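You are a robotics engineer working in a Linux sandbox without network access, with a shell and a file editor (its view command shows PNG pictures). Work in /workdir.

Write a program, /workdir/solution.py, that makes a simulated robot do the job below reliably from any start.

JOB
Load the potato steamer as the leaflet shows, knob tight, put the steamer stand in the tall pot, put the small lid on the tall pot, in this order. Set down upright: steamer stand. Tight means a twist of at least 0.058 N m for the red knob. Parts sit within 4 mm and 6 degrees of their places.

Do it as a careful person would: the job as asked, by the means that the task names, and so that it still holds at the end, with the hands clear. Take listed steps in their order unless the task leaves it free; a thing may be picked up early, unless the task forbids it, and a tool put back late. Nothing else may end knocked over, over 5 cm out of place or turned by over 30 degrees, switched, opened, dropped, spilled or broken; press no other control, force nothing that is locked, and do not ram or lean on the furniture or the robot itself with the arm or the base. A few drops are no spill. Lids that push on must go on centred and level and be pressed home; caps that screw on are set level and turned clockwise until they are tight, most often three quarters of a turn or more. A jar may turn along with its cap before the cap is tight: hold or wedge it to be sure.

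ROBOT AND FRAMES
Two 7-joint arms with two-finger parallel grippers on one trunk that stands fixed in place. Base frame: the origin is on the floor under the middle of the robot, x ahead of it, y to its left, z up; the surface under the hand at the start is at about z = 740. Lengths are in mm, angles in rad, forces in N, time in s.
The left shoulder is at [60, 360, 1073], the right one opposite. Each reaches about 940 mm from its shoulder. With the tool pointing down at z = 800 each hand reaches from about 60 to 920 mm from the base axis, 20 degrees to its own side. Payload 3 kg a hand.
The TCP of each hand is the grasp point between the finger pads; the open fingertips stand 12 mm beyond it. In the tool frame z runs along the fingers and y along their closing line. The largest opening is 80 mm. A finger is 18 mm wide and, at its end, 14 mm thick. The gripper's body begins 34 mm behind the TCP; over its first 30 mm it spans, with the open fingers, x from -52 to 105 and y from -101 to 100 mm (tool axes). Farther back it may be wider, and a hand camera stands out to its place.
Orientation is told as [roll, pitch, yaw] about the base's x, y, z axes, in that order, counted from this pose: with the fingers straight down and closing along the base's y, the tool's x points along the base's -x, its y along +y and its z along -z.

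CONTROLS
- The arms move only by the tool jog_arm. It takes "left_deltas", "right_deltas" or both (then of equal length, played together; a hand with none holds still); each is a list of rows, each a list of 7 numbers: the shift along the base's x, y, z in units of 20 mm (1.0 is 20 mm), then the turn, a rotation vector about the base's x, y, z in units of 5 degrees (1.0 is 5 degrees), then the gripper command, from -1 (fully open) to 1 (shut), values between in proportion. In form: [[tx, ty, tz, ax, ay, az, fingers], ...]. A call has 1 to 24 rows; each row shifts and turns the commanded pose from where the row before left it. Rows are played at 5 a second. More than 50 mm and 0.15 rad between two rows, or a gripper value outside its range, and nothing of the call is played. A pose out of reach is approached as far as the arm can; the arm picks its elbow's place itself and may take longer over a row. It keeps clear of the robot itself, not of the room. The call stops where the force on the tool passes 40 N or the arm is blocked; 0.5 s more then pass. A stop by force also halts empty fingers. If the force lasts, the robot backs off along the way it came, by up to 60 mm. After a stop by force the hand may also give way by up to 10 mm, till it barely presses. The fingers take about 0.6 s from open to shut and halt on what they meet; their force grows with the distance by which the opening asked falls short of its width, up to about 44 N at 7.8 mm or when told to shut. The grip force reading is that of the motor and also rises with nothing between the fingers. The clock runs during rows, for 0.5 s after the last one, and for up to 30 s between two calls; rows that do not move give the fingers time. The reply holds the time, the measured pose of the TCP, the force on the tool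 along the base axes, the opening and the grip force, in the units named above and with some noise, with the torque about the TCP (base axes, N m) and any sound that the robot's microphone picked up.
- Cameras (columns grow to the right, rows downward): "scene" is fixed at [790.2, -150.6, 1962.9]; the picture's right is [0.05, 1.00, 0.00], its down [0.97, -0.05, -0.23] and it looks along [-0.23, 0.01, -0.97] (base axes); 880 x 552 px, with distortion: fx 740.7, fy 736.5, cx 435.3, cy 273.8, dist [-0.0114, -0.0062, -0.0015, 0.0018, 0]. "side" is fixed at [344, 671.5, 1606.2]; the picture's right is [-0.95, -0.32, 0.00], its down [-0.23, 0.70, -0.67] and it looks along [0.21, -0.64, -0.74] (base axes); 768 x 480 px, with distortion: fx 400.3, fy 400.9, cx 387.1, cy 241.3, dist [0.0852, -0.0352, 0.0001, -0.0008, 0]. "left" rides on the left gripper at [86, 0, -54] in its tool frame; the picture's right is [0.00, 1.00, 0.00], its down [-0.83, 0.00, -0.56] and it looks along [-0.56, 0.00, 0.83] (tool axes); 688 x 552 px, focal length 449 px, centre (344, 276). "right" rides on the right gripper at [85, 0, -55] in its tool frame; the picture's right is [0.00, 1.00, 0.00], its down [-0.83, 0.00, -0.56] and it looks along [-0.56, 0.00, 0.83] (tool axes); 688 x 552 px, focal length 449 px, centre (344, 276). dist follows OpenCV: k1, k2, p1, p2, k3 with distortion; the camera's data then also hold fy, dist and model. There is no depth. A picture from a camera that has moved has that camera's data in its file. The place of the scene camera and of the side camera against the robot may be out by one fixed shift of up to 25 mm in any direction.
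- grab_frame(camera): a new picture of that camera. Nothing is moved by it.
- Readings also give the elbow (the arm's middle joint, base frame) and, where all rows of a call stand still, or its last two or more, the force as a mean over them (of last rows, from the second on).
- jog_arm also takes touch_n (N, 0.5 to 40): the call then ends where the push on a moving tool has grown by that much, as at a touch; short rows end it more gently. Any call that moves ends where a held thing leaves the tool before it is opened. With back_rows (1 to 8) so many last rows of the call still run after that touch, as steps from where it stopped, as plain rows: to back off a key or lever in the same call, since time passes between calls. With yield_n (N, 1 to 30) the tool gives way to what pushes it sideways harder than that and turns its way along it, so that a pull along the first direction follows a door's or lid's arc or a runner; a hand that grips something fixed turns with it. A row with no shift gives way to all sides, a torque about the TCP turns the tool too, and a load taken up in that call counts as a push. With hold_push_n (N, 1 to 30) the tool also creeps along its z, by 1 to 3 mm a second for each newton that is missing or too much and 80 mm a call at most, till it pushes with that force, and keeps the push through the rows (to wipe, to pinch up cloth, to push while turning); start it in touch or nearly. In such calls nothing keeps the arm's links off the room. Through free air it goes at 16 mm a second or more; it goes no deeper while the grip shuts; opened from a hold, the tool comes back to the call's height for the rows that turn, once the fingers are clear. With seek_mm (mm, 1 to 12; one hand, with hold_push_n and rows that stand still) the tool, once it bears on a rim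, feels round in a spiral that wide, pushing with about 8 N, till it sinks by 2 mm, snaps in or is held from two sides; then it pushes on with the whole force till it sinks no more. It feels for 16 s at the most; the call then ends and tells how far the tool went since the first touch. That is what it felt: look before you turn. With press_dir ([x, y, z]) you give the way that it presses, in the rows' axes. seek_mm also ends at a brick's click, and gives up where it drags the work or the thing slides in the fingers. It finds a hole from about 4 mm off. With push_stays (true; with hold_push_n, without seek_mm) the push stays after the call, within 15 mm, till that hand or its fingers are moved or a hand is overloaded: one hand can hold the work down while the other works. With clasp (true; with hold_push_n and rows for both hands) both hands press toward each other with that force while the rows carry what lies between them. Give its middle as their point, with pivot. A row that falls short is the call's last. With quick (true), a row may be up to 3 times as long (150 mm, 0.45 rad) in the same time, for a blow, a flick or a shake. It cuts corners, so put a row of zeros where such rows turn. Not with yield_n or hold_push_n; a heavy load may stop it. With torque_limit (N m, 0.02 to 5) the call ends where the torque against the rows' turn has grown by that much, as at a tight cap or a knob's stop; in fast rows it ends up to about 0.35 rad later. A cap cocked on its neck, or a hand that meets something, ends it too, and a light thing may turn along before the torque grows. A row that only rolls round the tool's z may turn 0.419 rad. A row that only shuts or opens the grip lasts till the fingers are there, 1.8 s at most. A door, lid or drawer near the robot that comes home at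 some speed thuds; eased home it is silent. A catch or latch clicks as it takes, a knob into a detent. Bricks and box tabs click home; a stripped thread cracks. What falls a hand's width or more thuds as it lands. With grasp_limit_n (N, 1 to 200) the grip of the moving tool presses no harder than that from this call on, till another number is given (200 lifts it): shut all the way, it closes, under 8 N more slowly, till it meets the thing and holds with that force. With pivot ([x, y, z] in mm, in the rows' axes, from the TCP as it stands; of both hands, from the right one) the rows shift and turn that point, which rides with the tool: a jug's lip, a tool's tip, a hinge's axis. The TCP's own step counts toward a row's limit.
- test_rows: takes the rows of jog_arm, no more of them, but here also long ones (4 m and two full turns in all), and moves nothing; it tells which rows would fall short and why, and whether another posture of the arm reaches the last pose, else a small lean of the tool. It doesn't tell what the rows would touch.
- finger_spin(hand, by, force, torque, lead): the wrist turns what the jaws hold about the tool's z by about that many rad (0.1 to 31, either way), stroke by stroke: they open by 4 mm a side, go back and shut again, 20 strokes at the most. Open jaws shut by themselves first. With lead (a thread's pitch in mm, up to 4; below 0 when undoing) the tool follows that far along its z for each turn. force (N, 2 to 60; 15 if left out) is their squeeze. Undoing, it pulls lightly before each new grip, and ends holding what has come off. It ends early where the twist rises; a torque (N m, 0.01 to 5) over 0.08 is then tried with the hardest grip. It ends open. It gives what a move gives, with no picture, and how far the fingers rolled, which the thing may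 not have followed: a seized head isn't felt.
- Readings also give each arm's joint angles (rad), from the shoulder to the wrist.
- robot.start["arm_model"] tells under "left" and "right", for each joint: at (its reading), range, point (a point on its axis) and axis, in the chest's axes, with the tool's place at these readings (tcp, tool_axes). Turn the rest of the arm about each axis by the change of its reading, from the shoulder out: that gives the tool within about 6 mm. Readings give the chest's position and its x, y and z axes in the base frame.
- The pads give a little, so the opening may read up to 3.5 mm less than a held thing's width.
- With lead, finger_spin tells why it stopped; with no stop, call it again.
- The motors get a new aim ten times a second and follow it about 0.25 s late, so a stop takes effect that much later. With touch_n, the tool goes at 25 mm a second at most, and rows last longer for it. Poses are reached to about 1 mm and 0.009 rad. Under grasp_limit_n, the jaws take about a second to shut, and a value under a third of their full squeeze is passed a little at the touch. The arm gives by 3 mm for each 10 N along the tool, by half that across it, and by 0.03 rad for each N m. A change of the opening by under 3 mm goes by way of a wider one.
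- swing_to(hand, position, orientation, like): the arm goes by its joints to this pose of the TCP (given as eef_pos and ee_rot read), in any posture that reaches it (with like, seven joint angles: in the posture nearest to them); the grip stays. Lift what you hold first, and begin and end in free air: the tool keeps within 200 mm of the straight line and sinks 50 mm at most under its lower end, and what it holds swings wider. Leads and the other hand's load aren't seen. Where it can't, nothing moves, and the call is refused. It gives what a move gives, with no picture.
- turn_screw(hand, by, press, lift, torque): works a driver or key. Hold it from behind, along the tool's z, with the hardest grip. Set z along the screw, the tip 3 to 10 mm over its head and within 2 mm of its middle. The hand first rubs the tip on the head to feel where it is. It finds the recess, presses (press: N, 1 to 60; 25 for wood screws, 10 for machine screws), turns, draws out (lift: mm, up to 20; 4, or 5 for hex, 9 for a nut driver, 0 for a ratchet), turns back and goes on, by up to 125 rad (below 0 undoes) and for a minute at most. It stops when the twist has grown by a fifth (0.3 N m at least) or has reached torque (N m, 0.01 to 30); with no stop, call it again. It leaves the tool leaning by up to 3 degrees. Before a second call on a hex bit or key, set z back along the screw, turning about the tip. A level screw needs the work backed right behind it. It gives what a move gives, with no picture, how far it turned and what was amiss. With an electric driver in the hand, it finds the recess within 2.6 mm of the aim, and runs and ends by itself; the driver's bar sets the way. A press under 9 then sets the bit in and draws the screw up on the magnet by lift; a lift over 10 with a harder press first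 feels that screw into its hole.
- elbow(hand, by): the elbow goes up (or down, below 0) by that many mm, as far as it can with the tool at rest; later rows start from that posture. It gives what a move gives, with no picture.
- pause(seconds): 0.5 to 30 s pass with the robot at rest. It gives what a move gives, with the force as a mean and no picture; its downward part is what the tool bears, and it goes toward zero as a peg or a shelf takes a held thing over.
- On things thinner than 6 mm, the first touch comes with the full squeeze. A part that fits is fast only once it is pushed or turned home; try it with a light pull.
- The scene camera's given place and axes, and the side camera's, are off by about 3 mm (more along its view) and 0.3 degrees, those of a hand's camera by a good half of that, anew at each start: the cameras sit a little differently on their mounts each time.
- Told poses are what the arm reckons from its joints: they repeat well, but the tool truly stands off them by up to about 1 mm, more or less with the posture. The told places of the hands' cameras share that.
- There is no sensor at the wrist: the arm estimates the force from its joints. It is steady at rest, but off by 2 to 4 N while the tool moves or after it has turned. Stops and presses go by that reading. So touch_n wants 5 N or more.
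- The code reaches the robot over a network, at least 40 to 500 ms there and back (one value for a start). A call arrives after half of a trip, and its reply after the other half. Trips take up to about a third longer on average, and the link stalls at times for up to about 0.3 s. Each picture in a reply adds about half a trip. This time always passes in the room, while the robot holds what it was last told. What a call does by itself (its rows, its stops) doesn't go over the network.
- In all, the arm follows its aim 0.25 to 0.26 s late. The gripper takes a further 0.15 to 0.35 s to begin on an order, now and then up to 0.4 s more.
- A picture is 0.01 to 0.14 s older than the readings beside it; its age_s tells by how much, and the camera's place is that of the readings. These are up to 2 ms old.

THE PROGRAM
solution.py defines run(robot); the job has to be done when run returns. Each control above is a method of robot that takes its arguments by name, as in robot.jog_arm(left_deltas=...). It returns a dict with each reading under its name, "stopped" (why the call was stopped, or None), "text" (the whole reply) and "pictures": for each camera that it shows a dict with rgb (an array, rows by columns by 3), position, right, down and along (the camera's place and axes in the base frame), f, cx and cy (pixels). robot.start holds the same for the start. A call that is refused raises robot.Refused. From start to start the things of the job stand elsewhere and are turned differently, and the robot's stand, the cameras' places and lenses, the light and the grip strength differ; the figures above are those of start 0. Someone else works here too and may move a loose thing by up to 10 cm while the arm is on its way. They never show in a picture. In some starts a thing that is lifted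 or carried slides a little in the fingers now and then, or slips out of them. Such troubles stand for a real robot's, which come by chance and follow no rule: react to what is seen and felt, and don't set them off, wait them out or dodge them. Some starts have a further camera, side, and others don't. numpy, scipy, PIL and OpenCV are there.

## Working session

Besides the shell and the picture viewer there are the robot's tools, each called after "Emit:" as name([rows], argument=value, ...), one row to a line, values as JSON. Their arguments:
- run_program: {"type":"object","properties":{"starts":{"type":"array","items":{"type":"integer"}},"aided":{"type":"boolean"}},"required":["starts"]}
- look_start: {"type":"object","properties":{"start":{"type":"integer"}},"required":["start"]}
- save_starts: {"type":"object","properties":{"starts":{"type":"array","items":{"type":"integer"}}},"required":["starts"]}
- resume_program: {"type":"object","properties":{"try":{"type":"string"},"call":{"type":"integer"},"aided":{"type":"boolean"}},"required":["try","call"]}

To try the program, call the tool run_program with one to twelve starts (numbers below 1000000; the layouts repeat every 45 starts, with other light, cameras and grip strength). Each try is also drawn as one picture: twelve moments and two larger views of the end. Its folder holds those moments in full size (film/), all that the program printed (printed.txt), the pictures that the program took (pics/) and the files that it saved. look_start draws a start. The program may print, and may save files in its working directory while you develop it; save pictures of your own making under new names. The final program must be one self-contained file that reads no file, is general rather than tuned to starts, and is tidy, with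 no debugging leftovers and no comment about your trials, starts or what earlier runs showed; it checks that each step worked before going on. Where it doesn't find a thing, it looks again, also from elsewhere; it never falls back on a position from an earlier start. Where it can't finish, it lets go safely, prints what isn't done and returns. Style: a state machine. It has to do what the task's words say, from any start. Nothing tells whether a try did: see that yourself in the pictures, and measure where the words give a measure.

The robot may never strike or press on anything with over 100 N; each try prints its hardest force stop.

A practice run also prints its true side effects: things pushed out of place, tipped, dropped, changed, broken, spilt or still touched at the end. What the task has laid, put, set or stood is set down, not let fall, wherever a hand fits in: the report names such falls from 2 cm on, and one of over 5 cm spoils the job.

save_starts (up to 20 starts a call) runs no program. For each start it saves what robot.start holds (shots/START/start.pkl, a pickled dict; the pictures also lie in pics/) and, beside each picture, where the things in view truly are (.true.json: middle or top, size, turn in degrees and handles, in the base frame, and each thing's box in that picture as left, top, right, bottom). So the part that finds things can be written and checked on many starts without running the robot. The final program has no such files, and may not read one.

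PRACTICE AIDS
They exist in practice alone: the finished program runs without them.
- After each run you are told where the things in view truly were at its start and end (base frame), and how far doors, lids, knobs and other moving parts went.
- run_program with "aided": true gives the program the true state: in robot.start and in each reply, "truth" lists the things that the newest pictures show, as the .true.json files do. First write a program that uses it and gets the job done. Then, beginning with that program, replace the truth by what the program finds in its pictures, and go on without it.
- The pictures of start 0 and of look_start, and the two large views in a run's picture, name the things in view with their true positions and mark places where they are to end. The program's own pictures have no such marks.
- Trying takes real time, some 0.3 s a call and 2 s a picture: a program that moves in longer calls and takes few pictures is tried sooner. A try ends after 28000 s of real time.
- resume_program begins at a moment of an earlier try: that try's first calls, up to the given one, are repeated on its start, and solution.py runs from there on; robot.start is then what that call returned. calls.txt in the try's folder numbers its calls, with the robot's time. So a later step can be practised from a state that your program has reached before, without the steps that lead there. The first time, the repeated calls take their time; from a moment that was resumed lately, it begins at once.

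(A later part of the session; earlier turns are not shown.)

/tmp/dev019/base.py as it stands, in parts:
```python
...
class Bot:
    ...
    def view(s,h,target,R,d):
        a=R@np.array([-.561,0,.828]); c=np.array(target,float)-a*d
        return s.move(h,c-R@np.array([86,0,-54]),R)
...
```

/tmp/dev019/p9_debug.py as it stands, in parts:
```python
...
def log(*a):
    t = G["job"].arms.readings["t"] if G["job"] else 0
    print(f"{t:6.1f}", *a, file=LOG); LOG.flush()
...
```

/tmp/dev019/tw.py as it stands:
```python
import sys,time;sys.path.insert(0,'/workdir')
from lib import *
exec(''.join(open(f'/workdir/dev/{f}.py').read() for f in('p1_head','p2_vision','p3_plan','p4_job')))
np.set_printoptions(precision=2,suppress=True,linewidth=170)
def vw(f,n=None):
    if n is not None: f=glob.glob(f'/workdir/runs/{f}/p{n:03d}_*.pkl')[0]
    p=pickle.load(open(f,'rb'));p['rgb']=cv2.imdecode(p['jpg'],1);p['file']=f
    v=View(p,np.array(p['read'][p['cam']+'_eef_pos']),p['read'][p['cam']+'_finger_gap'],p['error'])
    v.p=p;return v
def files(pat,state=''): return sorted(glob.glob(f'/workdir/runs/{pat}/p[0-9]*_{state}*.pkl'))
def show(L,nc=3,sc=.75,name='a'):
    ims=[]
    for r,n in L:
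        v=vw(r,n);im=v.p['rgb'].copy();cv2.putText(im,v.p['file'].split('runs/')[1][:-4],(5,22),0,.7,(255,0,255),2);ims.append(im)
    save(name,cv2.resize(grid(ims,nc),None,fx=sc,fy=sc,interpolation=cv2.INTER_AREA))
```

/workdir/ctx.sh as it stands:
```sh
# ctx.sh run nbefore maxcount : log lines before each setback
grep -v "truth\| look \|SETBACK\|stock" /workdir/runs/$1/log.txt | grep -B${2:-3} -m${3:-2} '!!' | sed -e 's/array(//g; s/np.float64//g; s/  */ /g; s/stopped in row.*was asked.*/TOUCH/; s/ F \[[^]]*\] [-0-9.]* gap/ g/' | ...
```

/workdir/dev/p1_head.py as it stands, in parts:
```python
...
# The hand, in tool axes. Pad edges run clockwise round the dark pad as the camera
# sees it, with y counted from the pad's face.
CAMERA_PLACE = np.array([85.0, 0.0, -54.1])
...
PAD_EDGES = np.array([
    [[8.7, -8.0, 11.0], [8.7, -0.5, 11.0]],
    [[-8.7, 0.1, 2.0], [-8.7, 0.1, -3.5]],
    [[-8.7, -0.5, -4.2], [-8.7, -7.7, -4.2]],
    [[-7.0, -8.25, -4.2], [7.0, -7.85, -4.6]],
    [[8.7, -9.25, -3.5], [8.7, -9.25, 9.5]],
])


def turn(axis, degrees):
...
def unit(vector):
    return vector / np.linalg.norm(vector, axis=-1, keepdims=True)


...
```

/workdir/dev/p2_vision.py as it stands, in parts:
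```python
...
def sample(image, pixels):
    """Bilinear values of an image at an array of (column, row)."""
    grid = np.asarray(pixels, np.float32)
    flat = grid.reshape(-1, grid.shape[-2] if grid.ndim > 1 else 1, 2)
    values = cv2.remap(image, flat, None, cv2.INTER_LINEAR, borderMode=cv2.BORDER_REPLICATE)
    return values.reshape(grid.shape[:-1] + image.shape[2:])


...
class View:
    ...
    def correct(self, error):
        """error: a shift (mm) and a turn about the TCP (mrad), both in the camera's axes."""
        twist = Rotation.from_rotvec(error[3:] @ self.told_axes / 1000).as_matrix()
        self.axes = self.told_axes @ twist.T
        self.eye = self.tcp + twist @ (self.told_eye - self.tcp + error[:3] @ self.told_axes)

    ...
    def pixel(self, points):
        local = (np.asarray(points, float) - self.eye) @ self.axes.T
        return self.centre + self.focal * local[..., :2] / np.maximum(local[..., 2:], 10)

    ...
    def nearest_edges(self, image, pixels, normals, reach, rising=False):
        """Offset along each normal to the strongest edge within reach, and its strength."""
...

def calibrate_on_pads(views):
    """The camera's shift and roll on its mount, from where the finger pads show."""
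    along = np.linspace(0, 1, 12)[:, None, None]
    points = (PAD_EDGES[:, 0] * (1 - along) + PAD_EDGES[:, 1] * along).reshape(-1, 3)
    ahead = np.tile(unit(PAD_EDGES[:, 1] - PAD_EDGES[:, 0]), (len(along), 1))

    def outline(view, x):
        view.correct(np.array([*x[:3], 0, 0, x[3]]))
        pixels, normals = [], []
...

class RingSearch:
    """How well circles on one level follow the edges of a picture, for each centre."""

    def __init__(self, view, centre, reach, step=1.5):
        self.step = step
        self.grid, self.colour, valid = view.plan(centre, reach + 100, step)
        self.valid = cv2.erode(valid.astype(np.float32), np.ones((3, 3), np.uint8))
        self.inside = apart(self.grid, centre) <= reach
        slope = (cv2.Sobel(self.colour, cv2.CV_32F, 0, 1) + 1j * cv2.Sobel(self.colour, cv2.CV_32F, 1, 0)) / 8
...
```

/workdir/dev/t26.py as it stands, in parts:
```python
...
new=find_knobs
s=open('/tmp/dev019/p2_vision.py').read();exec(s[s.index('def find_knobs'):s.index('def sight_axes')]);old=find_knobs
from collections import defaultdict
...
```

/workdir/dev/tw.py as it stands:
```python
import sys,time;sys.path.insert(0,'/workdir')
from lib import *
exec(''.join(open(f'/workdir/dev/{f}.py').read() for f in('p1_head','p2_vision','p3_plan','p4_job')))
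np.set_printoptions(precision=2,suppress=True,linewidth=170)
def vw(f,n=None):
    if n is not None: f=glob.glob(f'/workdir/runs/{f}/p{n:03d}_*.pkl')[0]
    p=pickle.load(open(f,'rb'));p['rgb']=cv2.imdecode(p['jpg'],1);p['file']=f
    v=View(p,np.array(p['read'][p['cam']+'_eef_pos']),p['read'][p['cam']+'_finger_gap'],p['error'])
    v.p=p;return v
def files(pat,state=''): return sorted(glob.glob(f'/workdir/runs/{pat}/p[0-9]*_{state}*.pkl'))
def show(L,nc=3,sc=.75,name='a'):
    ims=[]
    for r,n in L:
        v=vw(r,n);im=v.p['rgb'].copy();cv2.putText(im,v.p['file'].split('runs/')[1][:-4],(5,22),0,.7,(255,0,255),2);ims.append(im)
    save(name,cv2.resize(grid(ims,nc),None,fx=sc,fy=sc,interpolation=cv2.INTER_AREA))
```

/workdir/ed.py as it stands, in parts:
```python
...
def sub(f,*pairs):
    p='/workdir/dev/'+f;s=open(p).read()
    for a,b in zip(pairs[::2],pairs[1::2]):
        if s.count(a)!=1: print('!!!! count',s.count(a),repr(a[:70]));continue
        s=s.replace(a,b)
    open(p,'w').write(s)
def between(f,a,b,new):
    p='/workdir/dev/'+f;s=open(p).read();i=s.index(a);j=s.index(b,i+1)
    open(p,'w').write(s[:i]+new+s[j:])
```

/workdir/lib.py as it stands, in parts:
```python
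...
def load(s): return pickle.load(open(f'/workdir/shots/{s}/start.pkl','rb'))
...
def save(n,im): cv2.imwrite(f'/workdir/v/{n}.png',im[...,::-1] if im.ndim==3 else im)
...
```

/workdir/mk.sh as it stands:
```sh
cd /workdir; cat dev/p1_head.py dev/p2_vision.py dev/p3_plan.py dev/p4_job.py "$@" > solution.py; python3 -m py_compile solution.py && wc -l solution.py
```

Emit:
run_program(starts=[1626,1680,1726,1772,1818,1864,1910,1956,2002,2049], aided=true)

```text
start 1626: the program ran to its end; ended at 1025 s after 554 calls; force stops 0; side effects: none; picture: runs/034_start1626/film.png
truly, at the start (base frame, mm): steamer stand middle [555.0, 52.0, 819.0], turned -93.0 degrees; steaming plate middle [460.0, 415.0, 765.0], turned -90.0 degrees; scrubbed potato middle [382.0, 72.0, 754.0], turned 111.0 degrees; scrubbed potato middle [389.0, -248.0, 754.0], turned 7.0 degrees; scrubbed potato middle [537.0, -256.0, 754.0], turned 8.0 degrees; steaming plate middle [460.0, 245.0, 765.0], turned -90.0 degrees; scrubbed potato middle [460.0, -73.0, 758.0], turned -129.0 degrees; scrubbed potato middle [351.0, -105.0, 754.0], turned 102.0 degrees; scrubbed potato middle [417.0, -157.0, 758.0], turned 66.0 degrees; steaming plate middle [620.0, 415.0, 765.0], turned -90.0 degrees; scrubbed potato middle [527.0, -145.0, 758.0], turned 128.0 degrees; scrubbed potato middle [665.0, 20.0, 754.0], turned 145.0 degrees; scrubbed potato middle [406.0, -3.0, 754.0], turned -152.0 degrees; red knob middle [635.0, 209.0, 757.0], turned 34.0 degrees; tall pot middle [560.0, -434.0, 824.0], turned 97.0 degrees; small lid middle [692.0, -156.0, 771.0], turned 8.0 degrees
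truly, at the end (base frame, mm): steamer stand middle [560.0, -433.0, 823.0], turned -172.0 degrees; steaming plate middle [560.0, -433.0, 869.0], turned 129.0 degrees; scrubbed potato middle [552.0, -390.0, 781.0], turned 30.0 degrees; scrubbed potato middle [526.0, -459.0, 822.0], turned -129.0 degrees; scrubbed potato middle [552.0, -390.0, 864.0], turned -129.0 degrees; steaming plate middle [560.0, -433.0, 785.0], turned -111.0 degrees; scrubbed potato middle [601.0, -448.0, 781.0], turned 171.0 degrees; scrubbed potato middle [600.0, -450.0, 864.0], turned 20.0 degrees; scrubbed potato middle [554.0, -392.0, 822.0], turned 70.0 degrees; steaming plate middle [560.0, -433.0, 827.0], turned 129.0 degrees; scrubbed potato middle [527.0, -460.0, 864.0], turned 28.0 degrees; scrubbed potato middle [526.0, -461.0, 781.0], turned 64.0 degrees; scrubbed potato middle [602.0, -448.0, 822.0], turned 120.0 degrees; red knob middle [560.0, -433.0, 903.0], turned -67.0 degrees; tall pot middle [560.0, -434.0, 824.0], turned 97.0 degrees; small lid middle [560.0, -434.0, 932.0], turned 9.0 degrees
Could not put the plate on the rod: the thing slipped out of the fingers.
The knob is tight, with a twist of about 0.20 N m.
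The steamer is loaded and in the pot, and the lid is on.

start 1680: the program ran to its end; ended at 446 s after 226 calls; force stops 0; side effects: none; picture: runs/034_start1680/film.png
truly, at the start (base frame, mm): steamer stand middle [646.0, 47.0, 819.0], turned -97.0 degrees; steaming plate middle [553.0, 420.0, 765.0], turned -87.0 degrees; scrubbed potato middle [497.0, -99.0, 758.0], turned -31.0 degrees; scrubbed potato middle [558.0, -187.0, 758.0], turned -120.0 degrees; scrubbed potato middle [497.0, -190.0, 758.0], turned -116.0 degrees; steaming plate middle [642.0, 229.0, 765.0], turned -2.0 degrees; scrubbed potato middle [507.0, 15.0, 754.0], turned 35.0 degrees; scrubbed potato middle [560.0, -125.0, 758.0], turned -82.0 degrees; scrubbed potato middle [775.0, 79.0, 754.0], turned -31.0 degrees; steaming plate middle [712.0, 428.0, 765.0], turned -87.0 degrees; scrubbed potato middle [460.0, 92.0, 754.0], turned 68.0 degrees; scrubbed potato middle [612.0, -125.0, 758.0], turned 59.0 degrees; scrubbed potato middle [612.0, -177.0, 758.0], turned 106.0 degrees; red knob middle [542.0, 108.0, 753.0], turned -153.0 degrees; tall pot middle [647.0, -399.0, 824.0], turned 59.0 degrees; small lid middle [770.0, -140.0, 771.0], turned -90.0 degrees
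truly, at the end (base frame, mm): steamer stand middle [646.0, 47.0, 819.0], turned -97.0 degrees; steaming plate middle [553.0, 420.0, 765.0], turned -87.0 degrees; scrubbed potato middle [497.0, -99.0, 758.0], turned -31.0 degrees; scrubbed potato middle [558.0, -187.0, 758.0], turned -120.0 degrees; scrubbed potato middle [497.0, -190.0, 758.0], turned -116.0 degrees; steaming plate middle [642.0, 229.0, 765.0], turned -2.0 degrees; scrubbed potato middle [507.0, 15.0, 754.0], turned 35.0 degrees; scrubbed potato middle [560.0, -125.0, 758.0], turned -82.0 degrees; scrubbed potato middle [775.0, 79.0, 754.0], turned -31.0 degrees; steaming plate middle [712.0, 428.0, 765.0], turned -87.0 degrees; scrubbed potato middle [460.0, 92.0, 754.0], turned 68.0 degrees; scrubbed potato middle [612.0, -125.0, 758.0], turned 59.0 degrees; scrubbed potato middle [612.0, -177.0, 758.0], turned 106.0 degrees; red knob middle [542.0, 108.0, 753.0], turned -153.0 degrees; tall pot middle [647.0, -399.0, 824.0], turned 59.0 degrees; small lid middle [770.0, -140.0, 771.0], turned -90.0 degrees
Could not true up the cameras: the stand moved between the looks.
Could not true up the cameras: the stand moved between the looks.
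Could not true up the cameras: the stand moved between the looks.
Could not true up the cameras: the stand moved between the looks.
Could not true up the cameras: the stand moved between the looks.
Could not true up the cameras: the stand moved between the looks.
Not done: 3 plate(s) not on the stand, 9 potato(es) not loaded, knob not tight, stand not in the pot, lid not on the pot.

start 1726: the program ran to its end; ended at 770 s after 438 calls; force stops 0; side effects: none; picture: runs/034_start1726/film.png
truly, at the start (base frame, mm): steamer stand middle [587.0, -2.0, 819.0], turned -92.0 degrees; steaming plate middle [482.0, 370.0, 765.0], turned -84.0 degrees; scrubbed potato middle [416.0, -29.0, 754.0], turned -117.0 degrees; scrubbed potato middle [397.0, -121.0, 754.0], turned 68.0 degrees; scrubbed potato middle [407.0, -324.0, 754.0], turned -81.0 degrees; steaming plate middle [500.0, 194.0, 765.0], turned -90.0 degrees; scrubbed potato middle [481.0, 42.0, 754.0], turned -82.0 degrees; scrubbed potato middle [510.0, -174.0, 758.0], turned -82.0 degrees; scrubbed potato middle [475.0, -39.0, 754.0], turned 16.0 degrees; steaming plate middle [663.0, 430.0, 765.0], turned -97.0 degrees; scrubbed potato middle [568.0, -159.0, 758.0], turned -3.0 degrees; scrubbed potato middle [727.0, -25.0, 754.0], turned 35.0 degrees; scrubbed potato middle [567.0, -283.0, 754.0], turned 8.0 degrees; red knob middle [673.0, 122.0, 757.0], turned -85.0 degrees; tall pot middle [618.0, -474.0, 824.0], turned 169.0 degrees; small lid middle [720.0, -190.0, 771.0], turned -90.0 degrees
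truly, at the end (base frame, mm): steamer stand middle [617.0, -475.0, 823.0], turned -123.0 degrees; steaming plate middle [618.0, -475.0, 827.0], turned -61.0 degrees; scrubbed potato middle [617.0, -518.0, 823.0], turned -158.0 degrees; scrubbed potato middle [580.0, -454.0, 864.0], turned 38.0 degrees; scrubbed potato middle [656.0, -455.0, 823.0], turned -43.0 degrees; steaming plate middle [618.0, -475.0, 785.0], turned -62.0 degrees; scrubbed potato middle [581.0, -451.0, 781.0], turned -82.0 degrees; scrubbed potato middle [617.0, -519.0, 864.0], turned -112.0 degrees; scrubbed potato middle [656.0, -455.0, 781.0], turned 25.0 degrees; steaming plate middle [617.0, -475.0, 869.0], turned 180.0 degrees; scrubbed potato middle [580.0, -453.0, 823.0], turned -4.0 degrees; scrubbed potato middle [617.0, -519.0, 781.0], turned -5.0 degrees; scrubbed potato middle [655.0, -454.0, 864.0], turned -2.0 degrees; red knob middle [617.0, -475.0, 903.0], turned -31.0 degrees; tall pot middle [618.0, -474.0, 824.0], turned 169.0 degrees; small lid middle [617.0, -474.0, 932.0], turned -90.0 degrees
The knob is tight, with a twist of about 0.23 N m.
The steamer is loaded and in the pot, and the lid is on.

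start 1772: the program ran to its end; ended at 1017 s after 499 calls; force stops 0; side effects: none; picture: runs/034_start1772/film.png
truly, at the start (base frame, mm): steamer stand middle [575.0, 0.0, 819.0], turned -84.0 degrees; steaming plate middle [513.0, 374.0, 765.0], turned -94.0 degrees; scrubbed potato middle [474.0, 49.0, 754.0], turned -176.0 degrees; scrubbed potato middle [421.0, -41.0, 754.0], turned -178.0 degrees; scrubbed potato middle [458.0, -227.0, 758.0], turned -176.0 degrees; steaming plate middle [501.0, 204.0, 765.0], turned -94.0 degrees; scrubbed potato middle [720.0, -58.0, 754.0], turned -152.0 degrees; scrubbed potato middle [407.0, -151.0, 754.0], turned -140.0 degrees; scrubbed potato middle [731.0, -346.0, 754.0], turned -10.0 degrees; steaming plate middle [672.0, 362.0, 765.0], turned -94.0 degrees; scrubbed potato middle [494.0, -172.0, 758.0], turned -77.0 degrees; scrubbed potato middle [562.0, -175.0, 758.0], turned 59.0 degrees; scrubbed potato middle [562.0, -227.0, 758.0], turned 106.0 degrees; red knob middle [633.0, 220.0, 757.0], turned -46.0 degrees; tall pot middle [592.0, -470.0, 824.0], turned 3.0 degrees; small lid middle [738.0, -194.0, 771.0], turned -88.0 degrees
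truly, at the end (base frame, mm): steamer stand middle [593.0, -470.0, 823.0], turned -112.0 degrees; steaming plate middle [593.0, -469.0, 869.0], turned -177.0 degrees; scrubbed potato middle [553.0, -451.0, 780.0], turned -176.0 degrees; scrubbed potato middle [594.0, -515.0, 823.0], turned 153.0 degrees; scrubbed potato middle [629.0, -446.0, 864.0], turned -161.0 degrees; steaming plate middle [592.0, -470.0, 785.0], turned -178.0 degrees; scrubbed potato middle [595.0, -513.0, 781.0], turned -170.0 degrees; scrubbed potato middle [595.0, -513.0, 864.0], turned 180.0 degrees; scrubbed potato middle [555.0, -448.0, 864.0], turned -36.0 degrees; steaming plate middle [593.0, -469.0, 827.0], turned -177.0 degrees; scrubbed potato middle [555.0, -447.0, 823.0], turned -25.0 degrees; scrubbed potato middle [629.0, -446.0, 781.0], turned 12.0 degrees; scrubbed potato middle [626.0, -446.0, 822.0], turned 76.0 degrees; red knob middle [593.0, -470.0, 903.0], turned -114.0 degrees; tall pot middle [592.0, -470.0, 824.0], turned 3.0 degrees; small lid middle [591.0, -469.0, 932.0], turned -88.0 degrees
Could not put the plate on the rod: the thing slipped out of the fingers.
The knob is tight, with a twist of about 0.14 N m.
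The steamer is loaded and in the pot, and the lid is on.

start 1818: the program ran to its end; ended at 1228 s after 686 calls; force stops 0; side effects: none; picture: runs/034_start1818/film.png
truly, at the start (base frame, mm): steamer stand middle [545.0, 10.0, 819.0], turned -90.0 degrees; steaming plate middle [463.0, 376.0, 765.0], turned -91.0 degrees; scrubbed potato middle [438.0, -41.0, 754.0], turned 128.0 degrees; scrubbed potato middle [361.0, -82.0, 754.0], turned -173.0 degrees; scrubbed potato middle [359.0, -326.0, 754.0], turned 67.0 degrees; steaming plate middle [460.0, 206.0, 765.0], turned -91.0 degrees; scrubbed potato middle [529.0, -236.0, 758.0], turned -102.0 degrees; scrubbed potato middle [374.0, 54.0, 754.0], turned -171.0 degrees; scrubbed potato middle [443.0, 28.0, 754.0], turned -142.0 degrees; steaming plate middle [638.0, 314.0, 765.0], turned 93.0 degrees; scrubbed potato middle [512.0, -123.0, 758.0], turned 12.0 degrees; scrubbed potato middle [685.0, -44.0, 754.0], turned 97.0 degrees; scrubbed potato middle [470.0, -279.0, 754.0], turned 149.0 degrees; red knob middle [689.0, 18.0, 753.0], turned -30.0 degrees; tall pot middle [531.0, -469.0, 824.0], turned 19.0 degrees; small lid middle [670.0, -190.0, 771.0], turned -90.0 degrees
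truly, at the end (base frame, mm): steamer stand middle [545.0, 10.0, 819.0], turned -90.0 degrees; steaming plate middle [546.0, 10.0, 865.0], turned -151.0 degrees; scrubbed potato middle [564.0, 50.0, 819.0], turned -114.0 degrees; scrubbed potato middle [568.0, -28.0, 861.0], turned 180.0 degrees; scrubbed potato middle [566.0, 46.0, 777.0], turned 77.0 degrees; steaming plate middle [545.0, 10.0, 781.0], turned -149.0 degrees; scrubbed potato middle [503.0, 11.0, 860.0], turned -110.0 degrees; scrubbed potato middle [569.0, -27.0, 819.0], turned 179.0 degrees; scrubbed potato middle [502.0, 8.0, 777.0], turned -142.0 degrees; steaming plate middle [546.0, 10.0, 823.0], turned 93.0 degrees; scrubbed potato middle [503.0, 8.0, 819.0], turned 23.0 degrees; scrubbed potato middle [569.0, -27.0, 777.0], turned 100.0 degrees; scrubbed potato middle [568.0, 46.0, 861.0], turned 152.0 degrees; red knob middle [603.0, 14.0, 872.0], turned 34.0 degrees; tall pot middle [531.0, -469.0, 824.0], turned 19.0 degrees; small lid middle [670.0, -190.0, 771.0], turned -90.0 degrees
Could not take a plate: the fingers shut to 0 mm, not 18 mm.
Could not set the knob on the rod: the thing slipped out of the fingers.
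Could not set the knob on the rod: the knob does not go onto the rod.
Could not set the knob on the rod: the knob does not go onto the rod.
Could not tighten the knob: the fingers shut to 5 mm, not 29 mm.
Could not tighten the knob: the fingers shut to 0 mm, not 29 mm.
Could not tighten the knob: the fingers shut to 0 mm, not 29 mm.
Not done: knob not tight, stand not in the pot, lid not on the pot.

start 1864: the program ran to its end; ended at 1004 s after 478 calls; force stops 0; side effects: none; picture: runs/034_start1864/film.png
truly, at the start (base frame, mm): steamer stand middle [671.0, 7.0, 819.0], turned -77.0 degrees; steaming plate middle [560.0, 365.0, 765.0], turned -90.0 degrees; scrubbed potato middle [577.0, -107.0, 758.0], turned -7.0 degrees; scrubbed potato middle [511.0, -175.0, 758.0], turned 136.0 degrees; scrubbed potato middle [524.0, 24.0, 754.0], turned 25.0 degrees; steaming plate middle [560.0, 195.0, 765.0], turned -90.0 degrees; scrubbed potato middle [547.0, -45.0, 754.0], turned 50.0 degrees; scrubbed potato middle [563.0, -176.0, 758.0], turned -83.0 degrees; scrubbed potato middle [514.0, -240.0, 758.0], turned -116.0 degrees; steaming plate middle [738.0, 319.0, 765.0], turned 94.0 degrees; scrubbed potato middle [464.0, -14.0, 754.0], turned 39.0 degrees; scrubbed potato middle [588.0, -239.0, 758.0], turned 32.0 degrees; scrubbed potato middle [472.0, -301.0, 754.0], turned -8.0 degrees; red knob middle [680.0, 173.0, 757.0], turned -62.0 degrees; tall pot middle [667.0, -435.0, 824.0], turned -69.0 degrees; small lid middle [770.0, -190.0, 771.0], turned -90.0 degrees
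truly, at the end (base frame, mm): steamer stand middle [666.0, -434.0, 823.0], turned -86.0 degrees; steaming plate middle [666.0, -433.0, 869.0], turned -37.0 degrees; scrubbed potato middle [695.0, -399.0, 781.0], turned 94.0 degrees; scrubbed potato middle [684.0, -474.0, 822.0], turned 78.0 degrees; scrubbed potato middle [623.0, -428.0, 781.0], turned 37.0 degrees; steaming plate middle [666.0, -433.0, 785.0], turned -38.0 degrees; scrubbed potato middle [682.0, -475.0, 781.0], turned 11.0 degrees; scrubbed potato middle [693.0, -398.0, 823.0], turned -93.0 degrees; scrubbed potato middle [622.0, -425.0, 865.0], turned -46.0 degrees; steaming plate middle [666.0, -433.0, 827.0], turned 82.0 degrees; scrubbed potato middle [693.0, -400.0, 864.0], turned 80.0 degrees; scrubbed potato middle [623.0, -429.0, 823.0], turned 72.0 degrees; scrubbed potato middle [683.0, -473.0, 864.0], turned -89.0 degrees; red knob middle [666.0, -434.0, 903.0], turned -107.0 degrees; tall pot middle [667.0, -435.0, 824.0], turned -69.0 degrees; small lid middle [665.0, -436.0, 932.0], turned -89.0 degrees
The knob is tight, with a twist of about 0.09 N m.
Could not put the lid on the pot: the thing slipped out of the fingers.
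The steamer is loaded and in the pot, and the lid is on.

start 1910: the program ran to its end; ended at 998 s after 439 calls; force stops 0; side effects: none; picture: runs/034_start1910/film.png
truly, at the start (base frame, mm): steamer stand middle [671.0, 52.0, 819.0], turned -85.0 degrees; steaming plate middle [540.0, 417.0, 766.0], turned -10.0 degrees; scrubbed potato middle [493.0, -97.0, 758.0], turned -158.0 degrees; scrubbed potato middle [608.0, -186.0, 758.0], turned 43.0 degrees; scrubbed potato middle [508.0, -177.0, 758.0], turned -176.0 degrees; steaming plate middle [569.0, 228.0, 765.0], turned -86.0 degrees; scrubbed potato middle [463.0, -285.0, 754.0], turned -93.0 degrees; scrubbed potato middle [560.0, -125.0, 758.0], turned -82.0 degrees; scrubbed potato middle [779.0, 68.0, 754.0], turned 71.0 degrees; steaming plate middle [740.0, 373.0, 766.0], turned -76.0 degrees; scrubbed potato middle [477.0, -3.0, 754.0], turned 44.0 degrees; scrubbed potato middle [548.0, 9.0, 754.0], turned -116.0 degrees; scrubbed potato middle [546.0, 92.0, 754.0], turned 71.0 degrees; red knob middle [773.0, 11.0, 753.0], turned 106.0 degrees; tall pot middle [608.0, -395.0, 824.0], turned -7.0 degrees; small lid middle [770.0, -140.0, 771.0], turned -90.0 degrees
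truly, at the end (base frame, mm): steamer stand middle [606.0, -395.0, 823.0], turned -100.0 degrees; steaming plate middle [606.0, -394.0, 869.0], turned -44.0 degrees; scrubbed potato middle [637.0, -363.0, 864.0], turned -154.0 degrees; scrubbed potato middle [565.0, -381.0, 823.0], turned 35.0 degrees; scrubbed potato middle [638.0, -370.0, 822.0], turned 166.0 degrees; steaming plate middle [606.0, -395.0, 785.0], turned -47.0 degrees; scrubbed potato middle [565.0, -381.0, 781.0], turned 31.0 degrees; scrubbed potato middle [564.0, -384.0, 864.0], turned -106.0 degrees; scrubbed potato middle [617.0, -437.0, 781.0], turned 126.0 degrees; steaming plate middle [606.0, -395.0, 827.0], turned 70.0 degrees; scrubbed potato middle [619.0, -435.0, 864.0], turned -21.0 degrees; scrubbed potato middle [615.0, -437.0, 823.0], turned -134.0 degrees; scrubbed potato middle [637.0, -365.0, 781.0], turned 64.0 degrees; red knob middle [606.0, -395.0, 903.0], turned -150.0 degrees; tall pot middle [608.0, -395.0, 824.0], turned -7.0 degrees; small lid middle [606.0, -395.0, 932.0], turned -89.0 degrees
The knob is tight, with a twist of about 0.24 N m.
The steamer is loaded and in the pot, and the lid is on.

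start 1956: the program ran to its end; ended at 942 s after 528 calls; force stops 0; side effects: none; picture: runs/034_start1956/film.png
truly, at the start (base frame, mm): steamer stand middle [553.0, 62.0, 819.0], turned -91.0 degrees; steaming plate middle [468.0, 423.0, 765.0], turned -97.0 degrees; scrubbed potato middle [376.0, 38.0, 754.0], turned 32.0 degrees; scrubbed potato middle [396.0, -127.0, 758.0], turned 63.0 degrees; scrubbed potato middle [471.0, -234.0, 754.0], turned -163.0 degrees; steaming plate middle [561.0, 230.0, 765.0], turned -2.0 degrees; scrubbed potato middle [457.0, -6.0, 754.0], turned -88.0 degrees; scrubbed potato middle [694.0, -291.0, 754.0], turned 176.0 degrees; scrubbed potato middle [396.0, -188.0, 758.0], turned 86.0 degrees; steaming plate middle [627.0, 404.0, 765.0], turned -97.0 degrees; scrubbed potato middle [444.0, 85.0, 754.0], turned -46.0 degrees; scrubbed potato middle [663.0, 7.0, 754.0], turned 45.0 degrees; scrubbed potato middle [503.0, -128.0, 758.0], turned 172.0 degrees; red knob middle [668.0, 208.0, 757.0], turned 69.0 degrees; tall pot middle [507.0, -426.0, 824.0], turned 72.0 degrees; small lid middle [670.0, -140.0, 771.0], turned -90.0 degrees
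truly, at the end (base frame, mm): steamer stand middle [507.0, -426.0, 823.0], turned -118.0 degrees; steaming plate middle [506.0, -426.0, 869.0], turned -173.0 degrees; scrubbed potato middle [541.0, -400.0, 864.0], turned 35.0 degrees; scrubbed potato middle [469.0, -412.0, 822.0], turned 172.0 degrees; scrubbed potato middle [511.0, -467.0, 864.0], turned 89.0 degrees; steaming plate middle [506.0, -426.0, 785.0], turned -53.0 degrees; scrubbed potato middle [512.0, -468.0, 823.0], turned -116.0 degrees; scrubbed potato middle [469.0, -409.0, 864.0], turned 140.0 degrees; scrubbed potato middle [540.0, -400.0, 781.0], turned 93.0 degrees; steaming plate middle [507.0, -426.0, 827.0], turned -172.0 degrees; scrubbed potato middle [467.0, -408.0, 781.0], turned -63.0 degrees; scrubbed potato middle [509.0, -468.0, 781.0], turned 16.0 degrees; scrubbed potato middle [541.0, -399.0, 822.0], turned 146.0 degrees; red knob middle [507.0, -426.0, 903.0], turned 49.0 degrees; tall pot middle [507.0, -426.0, 824.0], turned 72.0 degrees; small lid middle [507.0, -426.0, 932.0], turned -90.0 degrees
Could not take a potato: the fingers met something beside the potato.
The knob is tight, with a twist of about 0.21 N m.
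The steamer is loaded and in the pot, and the lid is on.

start 2002: the program ran to its end; ended at 983 s after 512 calls; force stops 0; side effects: none; picture: runs/034_start2002/film.png
truly, at the start (base frame, mm): steamer stand middle [658.0, 24.0, 819.0], turned -84.0 degrees; steaming plate middle [539.0, 398.0, 765.0], turned 35.0 degrees; scrubbed potato middle [785.0, 44.0, 754.0], turned 9.0 degrees; scrubbed potato middle [477.0, -19.0, 754.0], turned -178.0 degrees; scrubbed potato middle [471.0, -363.0, 754.0], turned -135.0 degrees; steaming plate middle [567.0, 203.0, 765.0], turned -92.0 degrees; scrubbed potato middle [557.0, -165.0, 758.0], turned 80.0 degrees; scrubbed potato middle [518.0, 66.0, 754.0], turned -77.0 degrees; scrubbed potato middle [492.0, -214.0, 758.0], turned -61.0 degrees; steaming plate middle [733.0, 366.0, 765.0], turned -92.0 degrees; scrubbed potato middle [556.0, -32.0, 754.0], turned -9.0 degrees; scrubbed potato middle [763.0, -15.0, 754.0], turned -85.0 degrees; scrubbed potato middle [617.0, -199.0, 758.0], turned -20.0 degrees; red knob middle [714.0, 151.0, 757.0], turned 7.0 degrees; tall pot middle [698.0, -458.0, 824.0], turned 42.0 degrees; small lid middle [770.0, -190.0, 771.0], turned -90.0 degrees
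truly, at the end (base frame, mm): steamer stand middle [696.0, -458.0, 823.0], turned -123.0 degrees; steaming plate middle [697.0, -458.0, 869.0], turned 43.0 degrees; scrubbed potato middle [683.0, -498.0, 780.0], turned 7.0 degrees; scrubbed potato middle [740.0, -448.0, 864.0], turned 173.0 degrees; scrubbed potato middle [684.0, -500.0, 823.0], turned 178.0 degrees; steaming plate middle [697.0, -458.0, 785.0], turned -78.0 degrees; scrubbed potato middle [667.0, -428.0, 864.0], turned 42.0 degrees; scrubbed potato middle [739.0, -449.0, 781.0], turned -105.0 degrees; scrubbed potato middle [685.0, -498.0, 864.0], turned -173.0 degrees; steaming plate middle [697.0, -458.0, 827.0], turned 162.0 degrees; scrubbed potato middle [741.0, -450.0, 823.0], turned 83.0 degrees; scrubbed potato middle [668.0, -426.0, 780.0], turned -161.0 degrees; scrubbed potato middle [668.0, -426.0, 823.0], turned 60.0 degrees; red knob middle [696.0, -458.0, 903.0], turned 53.0 degrees; tall pot middle [698.0, -458.0, 824.0], turned 42.0 degrees; small lid middle [697.0, -457.0, 932.0], turned -90.0 degrees
Could not take a potato: the fingers met something beside the potato.
Could not take a potato: the fingers met something beside the potato.
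The knob is tight, with a twist of about 0.26 N m.
The steamer is loaded and in the pot, and the lid is on.

start 2049: the program ran to its end; ended at 960 s after 498 calls; force stops 0; side effects: none; picture: runs/034_start2049/film.png
truly, at the start (base frame, mm): steamer stand middle [495.0, 24.0, 819.0], turned -90.0 degrees; steaming plate middle [390.0, 375.0, 765.0], turned -90.0 degrees; scrubbed potato middle [432.0, -123.0, 758.0], turned 92.0 degrees; scrubbed potato middle [338.0, -4.0, 754.0], turned 171.0 degrees; scrubbed potato middle [392.0, -54.0, 754.0], turned -104.0 degrees; steaming plate middle [391.0, 205.0, 765.0], turned -90.0 degrees; scrubbed potato middle [313.0, -59.0, 754.0], turned 101.0 degrees; scrubbed potato middle [478.0, -169.0, 758.0], turned 111.0 degrees; scrubbed potato middle [380.0, -234.0, 758.0], turned 164.0 degrees; steaming plate middle [550.0, 376.0, 765.0], turned -90.0 degrees; scrubbed potato middle [657.0, 68.0, 754.0], turned 89.0 degrees; scrubbed potato middle [594.0, -50.0, 754.0], turned 71.0 degrees; scrubbed potato middle [313.0, -310.0, 754.0], turned -173.0 degrees; red knob middle [591.0, 38.0, 753.0], turned -58.0 degrees; tall pot middle [520.0, -435.0, 824.0], turned -178.0 degrees; small lid middle [620.0, -190.0, 771.0], turned -90.0 degrees
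truly, at the end (base frame, mm): steamer stand middle [518.0, -434.0, 823.0], turned -119.0 degrees; steaming plate middle [518.0, -434.0, 869.0], turned -56.0 degrees; scrubbed potato middle [555.0, -411.0, 781.0], turned 82.0 degrees; scrubbed potato middle [521.0, -478.0, 864.0], turned 156.0 degrees; scrubbed potato middle [522.0, -479.0, 822.0], turned -132.0 degrees; steaming plate middle [518.0, -434.0, 785.0], turned -178.0 degrees; scrubbed potato middle [481.0, -411.0, 822.0], turned -9.0 degrees; scrubbed potato middle [554.0, -411.0, 864.0], turned 101.0 degrees; scrubbed potato middle [555.0, -411.0, 823.0], turned 126.0 degrees; steaming plate middle [518.0, -434.0, 827.0], turned -58.0 degrees; scrubbed potato middle [482.0, -412.0, 780.0], turned -59.0 degrees; scrubbed potato middle [479.0, -416.0, 864.0], turned 103.0 degrees; scrubbed potato middle [519.0, -478.0, 781.0], turned 119.0 degrees; red knob middle [518.0, -434.0, 903.0], turned -81.0 degrees; tall pot middle [520.0, -435.0, 824.0], turned -178.0 degrees; small lid middle [521.0, -434.0, 932.0], turned -89.0 degrees
The knob is tight, with a twist of about 0.34 N m.
The steamer is loaded and in the pot, and the lid is on.
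```

```bash
cd /workdir && sh ctx.sh 034_start1680 14 2 200 | grep "find_bare\|!!"; grep stock runs/034_start1680/log.txt | sed 's/.*{//; s/array//g' | sed -n 4p; grep -B14 -m1 '!!' runs/034_start1680/log.txt | grep "look\|move" | cut -c1-150; python3 -c "
exec(open('dev/tw.py').read())
show([('034_start1680',n) for n in (8,9,10)],3,.62)"
```

```text
 42.2 find_bare_stand [647.2 47.3 740. ] [([640.8, 42.4, 740.2]), 0.72, (0.0), (0.0), 'err', [-5.2, -4.6]))]
 52.3 find_bare_stand [640.8 42.4 740.2] [([646.3, 47.6, 740.4]), 0.86, (0.0), (0.0), 'err', [0.3, 0.6]))]
 60.0 find_bare_stand [646.3 47.6 740.4] [([645.7, 47.3, 740.3]), 0.87, (0.0), (0.0), 'err', [-0.3, 0.3]))]
 60.0 !! the stand moved between the looks
 117.6 find_bare_stand [647.2 47.6 740. ] [([641. , 42.5, 740.2]), 0.75, (0.0), (0.0), 'err', [-5. , -4.5]))]
 129.9 find_bare_stand [641. 42.5 740.2] [([646.3, 47.5, 740.4]), 0.89, (0.0), (0.0), 'err', [0.3, 0.5]))]
 138.3 find_bare_stand [646.3 47.5 740.4] [([646. , 47.2, 740.3]), 0.86, (0.0), (0.0), 'err', [0. , 0.2]))]
 138.3 !! the stand moved between the looks
'left': ([-0.4, -0.5, -0.4,  0. ,  0. ,  0.4]), 'right': ([-2.7, -3.2, -7.4,  0. ,  0. , -2.1])}
  32.0 look 7 right
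  39.3    move l 9 [ 370.2  559.4 1199.1    0.    -0.3   30. ] F [0.0, -1.7, -1.3] 0.16 gap 79.9 0.1 [-18 -36 -11 133  -6  82   4]  
  41.1    move r 6 [603.7  46.8 992.4  -0.1  10.1  -0.2] F [-0.6, -2.5, -1.0] -0.11 gap 79.9 0.0 [26 33 12 83  0 73 37]  
  42.2 look 8 right
  45.8    move r 14 [ 389.8 -344.4 1299.2    0.1   -0.3    0.2] F [-1.2, -1.2, -2.4] 0.02 gap 79.9 0.1 [ 10 -38  -5 120  -3  97   6]  
  51.3    move l 24 [ 607.3    9.6  990.8   -0.3   30.3 -135.2] F [-0.7, 6.0, -0.3] -0.06 gap 79.9 0.0 [ 25  23  17 103 -43  61 -71]  
  52.3 look 9 left
  59.0    move l 26 [678.9  80.8 989.7   0.   29.9  45.1] F [-0.3, -3.6, 0.1] -0.02 gap 79.9 0.1 [16 36  2 78 25 81 55]  
  60.0 look 10 left
  60.0 !! the stand moved between the looks
```

View /workdir/v/a.png

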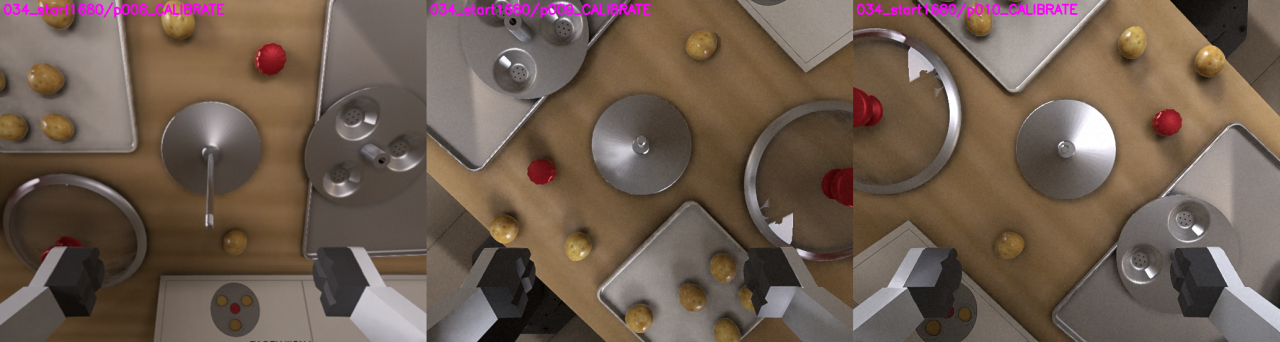

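```bash
cd /workdir && cat > dev/t37.py <<'E'
exec(open('dev/tw.py').read())
import os
def overlay(v,e):
    v.correct(e);im=cv2.resize(np.clip(v.rgb*1.6,0,255).astype(np.uint8),None,fx=3,fy=3,interpolation=cv2.INTER_CUBIC)
    for side in (1,-1):
        for E in PAD_EDGES:
            p=v.pixel(v.tcp+(E-(0,v.gap/2,0))*(1,side,1)@v.tool.T)*3+1
            for t in np.linspace(0,1,8): cv2.circle(im,tuple(np.rint(p[0]*t+p[1]*(1-t)).astype(int)),1,(255,0,0),-1)
    return np.hstack([im[1140:1590,120:540],im[1140:1590,1460:1920]])
if __name__=='__main__':
    O=[]
    for n in (1,3,5,7,8):
        v=vw('034_start1680',n);e=calibrate_on_pads([v]);print(n,e,v.gap,v.focal)
        if n in(1,8):O.append(overlay(v,e))
    save('a',np.vstack(O))
    E=[]
    for d in sorted(glob.glob('runs/0[123]*')):
        f=glob.glob(d+'/p011_TAKE*')
        if f and os.path.exists(d+'/states.pkl'):
            s=pickle.loads(pickle.load(open(d+'/states.pkl','rb'))[-1]);E+=list(s['arms']['camera_error'].values())
    E=np.array(E);print(len(E),E.mean(0),E.std(0),E.min(0),E.max(0),sep='\n')
E
python3 dev/t37.py
```

```text
1 [-2.66 -3.24 -7.35  0.    0.   -2.11] 79.9 449.4
3 [ 1.71 -0.58  0.44  0.    0.   -0.99] 79.9 449.4
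5 [ 1.5  -0.65  0.8   0.    0.    0.28] 79.9 449.4
7 [ 1.64 -0.47  0.93  0.    0.    0.39] 79.9 449.4
8 [ 1.57 -0.34  0.77  0.    0.   -0.17] 79.9 449.4
120
[ 0.09 -0.49  0.49 -0.71 -0.16 -0.03]
[1.05 1.23 2.47 3.38 2.19 2.27]
[-2.81 -3.73 -6.61 -6.65 -6.64 -6.59]
[2.85 2.24 6.37 9.34 3.86 5.56]
```

View /workdir/v/a.png

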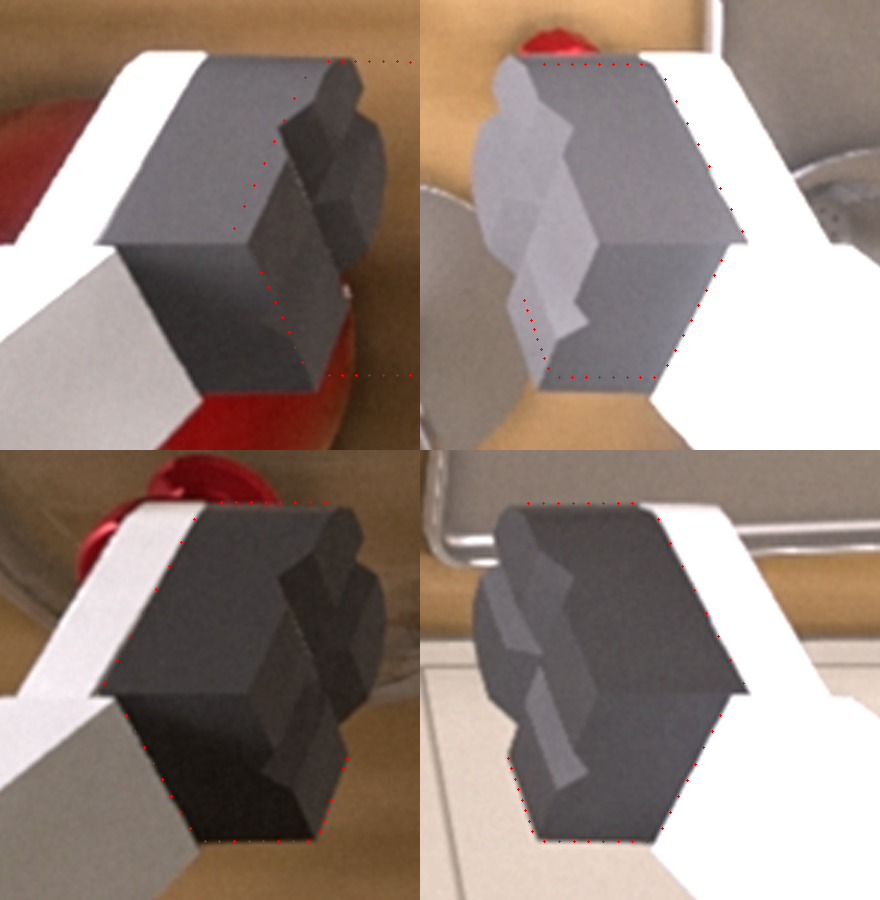

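```bash
cd /workdir && python3 - <<'E'
from ed import *
between('p2_vision.py','def calibrate_on_pads','class RingSearch','''def calibrate_on_pads(view):
    """The camera's shift and roll on its mount, from where the finger pads show."""
    along = np.linspace(0, 1, 12)[:, None, None]
    points = (PAD_EDGES[:, 0] * (1 - along) + PAD_EDGES[:, 1] * along).reshape(-1, 3)
    ahead = np.tile(unit(PAD_EDGES[:, 1] - PAD_EDGES[:, 0]), (len(along), 1))

    def outline(x):
        view.correct(np.array([*x[:3], 0, 0, x[3]]))
        pixels, normals = [], []
        for side in (1, -1):
            a, b = (view.pixel(view.tcp + (p - (0, view.gap / 2, 0)) * (1, side, 1) @ view.tool.T)
                    for p in (points, points + ahead))
            pixels.append(a)
            normals.append(side * unit(b - a)[:, ::-1] * (1, -1))
        return np.vstack(pixels), np.vstack(normals)

    def contrast(x):
        pixels, normals = outline(x)
        rise = np.tanh(sample(grey, pixels + 3 * normals) - sample(grey, pixels - 3 * normals))
        return (rise.reshape(-1, len(PAD_EDGES)) @ PAD_EDGE_TRUST).sum()

    grey = view.log.mean(axis=2)
    span = np.arange(-6, 6.1, 0.75)
    x = max((np.array([a, b, c, 0]) for a, b, c in product(span, span, range(-8, 9, 2))), key=contrast)
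    for reach in (5, 3, 2):
        pixels, normals = outline(x)
        offset, strength = view.nearest_edges(grey, pixels, normals, reach, rising=True)
        weight = strength / (strength + 0.15)

        def misfit(x):
            moved = ((outline(x)[0] - pixels) * normals).sum(axis=1)
            return np.r_[(moved - offset) * weight, x / 3]

        x = least_squares(misfit, x, loss="cauchy", f_scale=0.7).x
    return np.array([*x[:3], 0, 0, x[3]])


''')
sub('p1_head.py','''    [[8.7, -9.25, -3.5], [8.7, -9.25, 9.5]],
])
''','''    [[8.7, -9.25, -3.5], [8.7, -9.25, 9.5]],
])
PAD_EDGE_TRUST = np.array([1, 1, 1, 3, 3])
''',"with y counted from the pad's face.","with y counted from the pad's face; the last two border on the white finger.")
E
cat > dev/t38.py <<'E'
exec(open('dev/tw.py').read())
import os
D={d.split('start')[1]:d for d in sorted(glob.glob('runs/0[123]*')) if os.path.exists(d+'/p007_SURVEY.pkl')}
A=[]
for d in list(D.values())[int(sys.argv[1])::2]:
    r=d[5:]
    for h in (0,1):
        V=[vw(r,n) for n in range(h,8,2)];old=V[1].p['error']
        E=np.array([calibrate_on_pads(v) for v in V]);m=np.median(E,0);A+=list(E-m)
        if (abs(E-m)[:,:3]>(0.6,0.6,1.5)).any() or (abs(old-m)[:3]>(.6,.6,1.5)).any(): print(r,h,m[[0,1,2,5]],'old',(old-m)[[0,1,2,5]],'worst',abs(E-m).max(0)[[0,1,2,5]])
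print(len(A),np.std(A,0))
E
export OMP_NUM_THREADS=1; (python3 dev/t38.py 0 > /tmp/a0 2>&1 & python3 dev/t38.py 1 > /tmp/a1 2>&1; wait); cat /tmp/a0 /tmp/a1
```

```text
013_start10 0 [ 0.2   0.32  0.56 -1.36] old [-0.26  0.76  0.24  0.18] worst [0.42 0.58 0.21 0.58]
013_start10 1 [-1.46 -0.01  3.62 -0.02] old [ 0.02  0.39 -1.15  0.86] worst [0.92 0.71 0.43 1.25]
224 [0.16 0.17 0.16 0.   0.   0.58]
013_start5 0 [-1.03 -0.    2.38 -3.05] old [-0.02  0.66 -0.02  0.08] worst [0.37 0.57 1.05 0.56]
013_start5 1 [-1.14 -1.52 -1.08  2.53] old [ 0.07  0.83 -1.2   0.23] worst [0.23 0.55 0.1  0.29]
013_start9 0 [-1.89 -0.75  0.92  0.41] old [ 0.12  0.7   0.06 -0.24] worst [0.3  0.32 0.51 0.7 ]
013_start9 1 [ 1.64  0.9   2.26 -2.35] old [-0.13  0.78 -0.89 -0.06] worst [0.2  0.28 0.27 0.62]
034_start1680 1 [ 1.65 -0.53  0.62  0.27] old [-4.32 -2.71 -7.97 -2.39] worst [0.16 0.14 0.31 1.26]
224 [0.13 0.15 0.17 0.   0.   0.59]
```

```bash
cd /workdir && grep -n "== \|!!" runs/034_start1818/log.txt | awk '/TAKE_KNOB/{f=1} f' | cut -d: -f2- | cut -c1-70 | tr '\n' ';' | sed 's/  */ /g; s/(3, 0, False, False)//g'; echo; sh ctx.sh 034_start1818 5 2 200 | tail -6
```

```text
 576.2 == TAKE_KNOB ; 594.4 == SET_KNOB ; 597.9 !! the thing slipped out of the fingers; 597.9 == RECOVER ; 603.6 == SURVEY ; 628.1 == INSPECT_STAND ; 647.2 == CENTRE_POTATO ; 661.1 == INSPECT_STAND ; 664.7 == TAKE_KNOB ; 685.8 == SET_KNOB ; 758.1 !! the knob does not go onto the rod; 758.1 == RECOVER ; 778.1 == SURVEY ; 805.0 == INSPECT_STAND ; 824.7 == TAKE_KNOB ; 846.8 == SET_KNOB ; 924.3 !! the knob does not go onto the rod; 924.3 == RECOVER ; 952.9 == SURVEY ; 981.8 == INSPECT_STAND ;1001.8 == TAKE_KNOB ;1018.5 == SET_KNOB ;1064.7 == TIGHTEN_KNOB ;1075.8 !! the fingers shut to 5 mm, not 29 mm;1075.8 == RECOVER ;1085.5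 == SURVEY ;1113.4 == INSPECT_STAND ;1131.8 == TIGHTEN_KNOB ;1145.2 !! the fingers shut to 0 mm, not 29 mm;1145.2 == RECOVER ;1150.6 == SURVEY ;1179.5 == INSPECT_STAND ;1199.0 == TIGHTEN_KNOB ;1218.8 !! the fingers shut to 0 mm, not 29 mm;1218.8 == RECOVER ;1228.1 == GIVE_UP ;1228.1 == FINISH ;
 590.6 move r 2 [689.4 18.2 783.9 0. -0.1 -40. ] g 45.9 0.1 [27 55 6 77 -6 48 74] 
 592.4 feel r 5 [689. 18.4 762.3 0. -0.1 -40. ] g 45.9 0.1 [27 58 5 76 -6 47 74] 
 594.4 grip r 2 [688.7 17.4 762.2 0. 0.3 -40. ] g 29.0 24.9 [27 58 6 76 -6 47 74] 
 594.4 plan Plan(cost=(2.116097167405418), hand='right', take=[689.1, 18. , 762. , 0. , 0. , -40. ]), leave=[545.2, 9.6, 914.1, 0. , 0. , -40. ]), opening=46.0)
 594.4 == SET_KNOB (3, 0, False, False)
 597.9 !! the thing slipped out of the fingers
```

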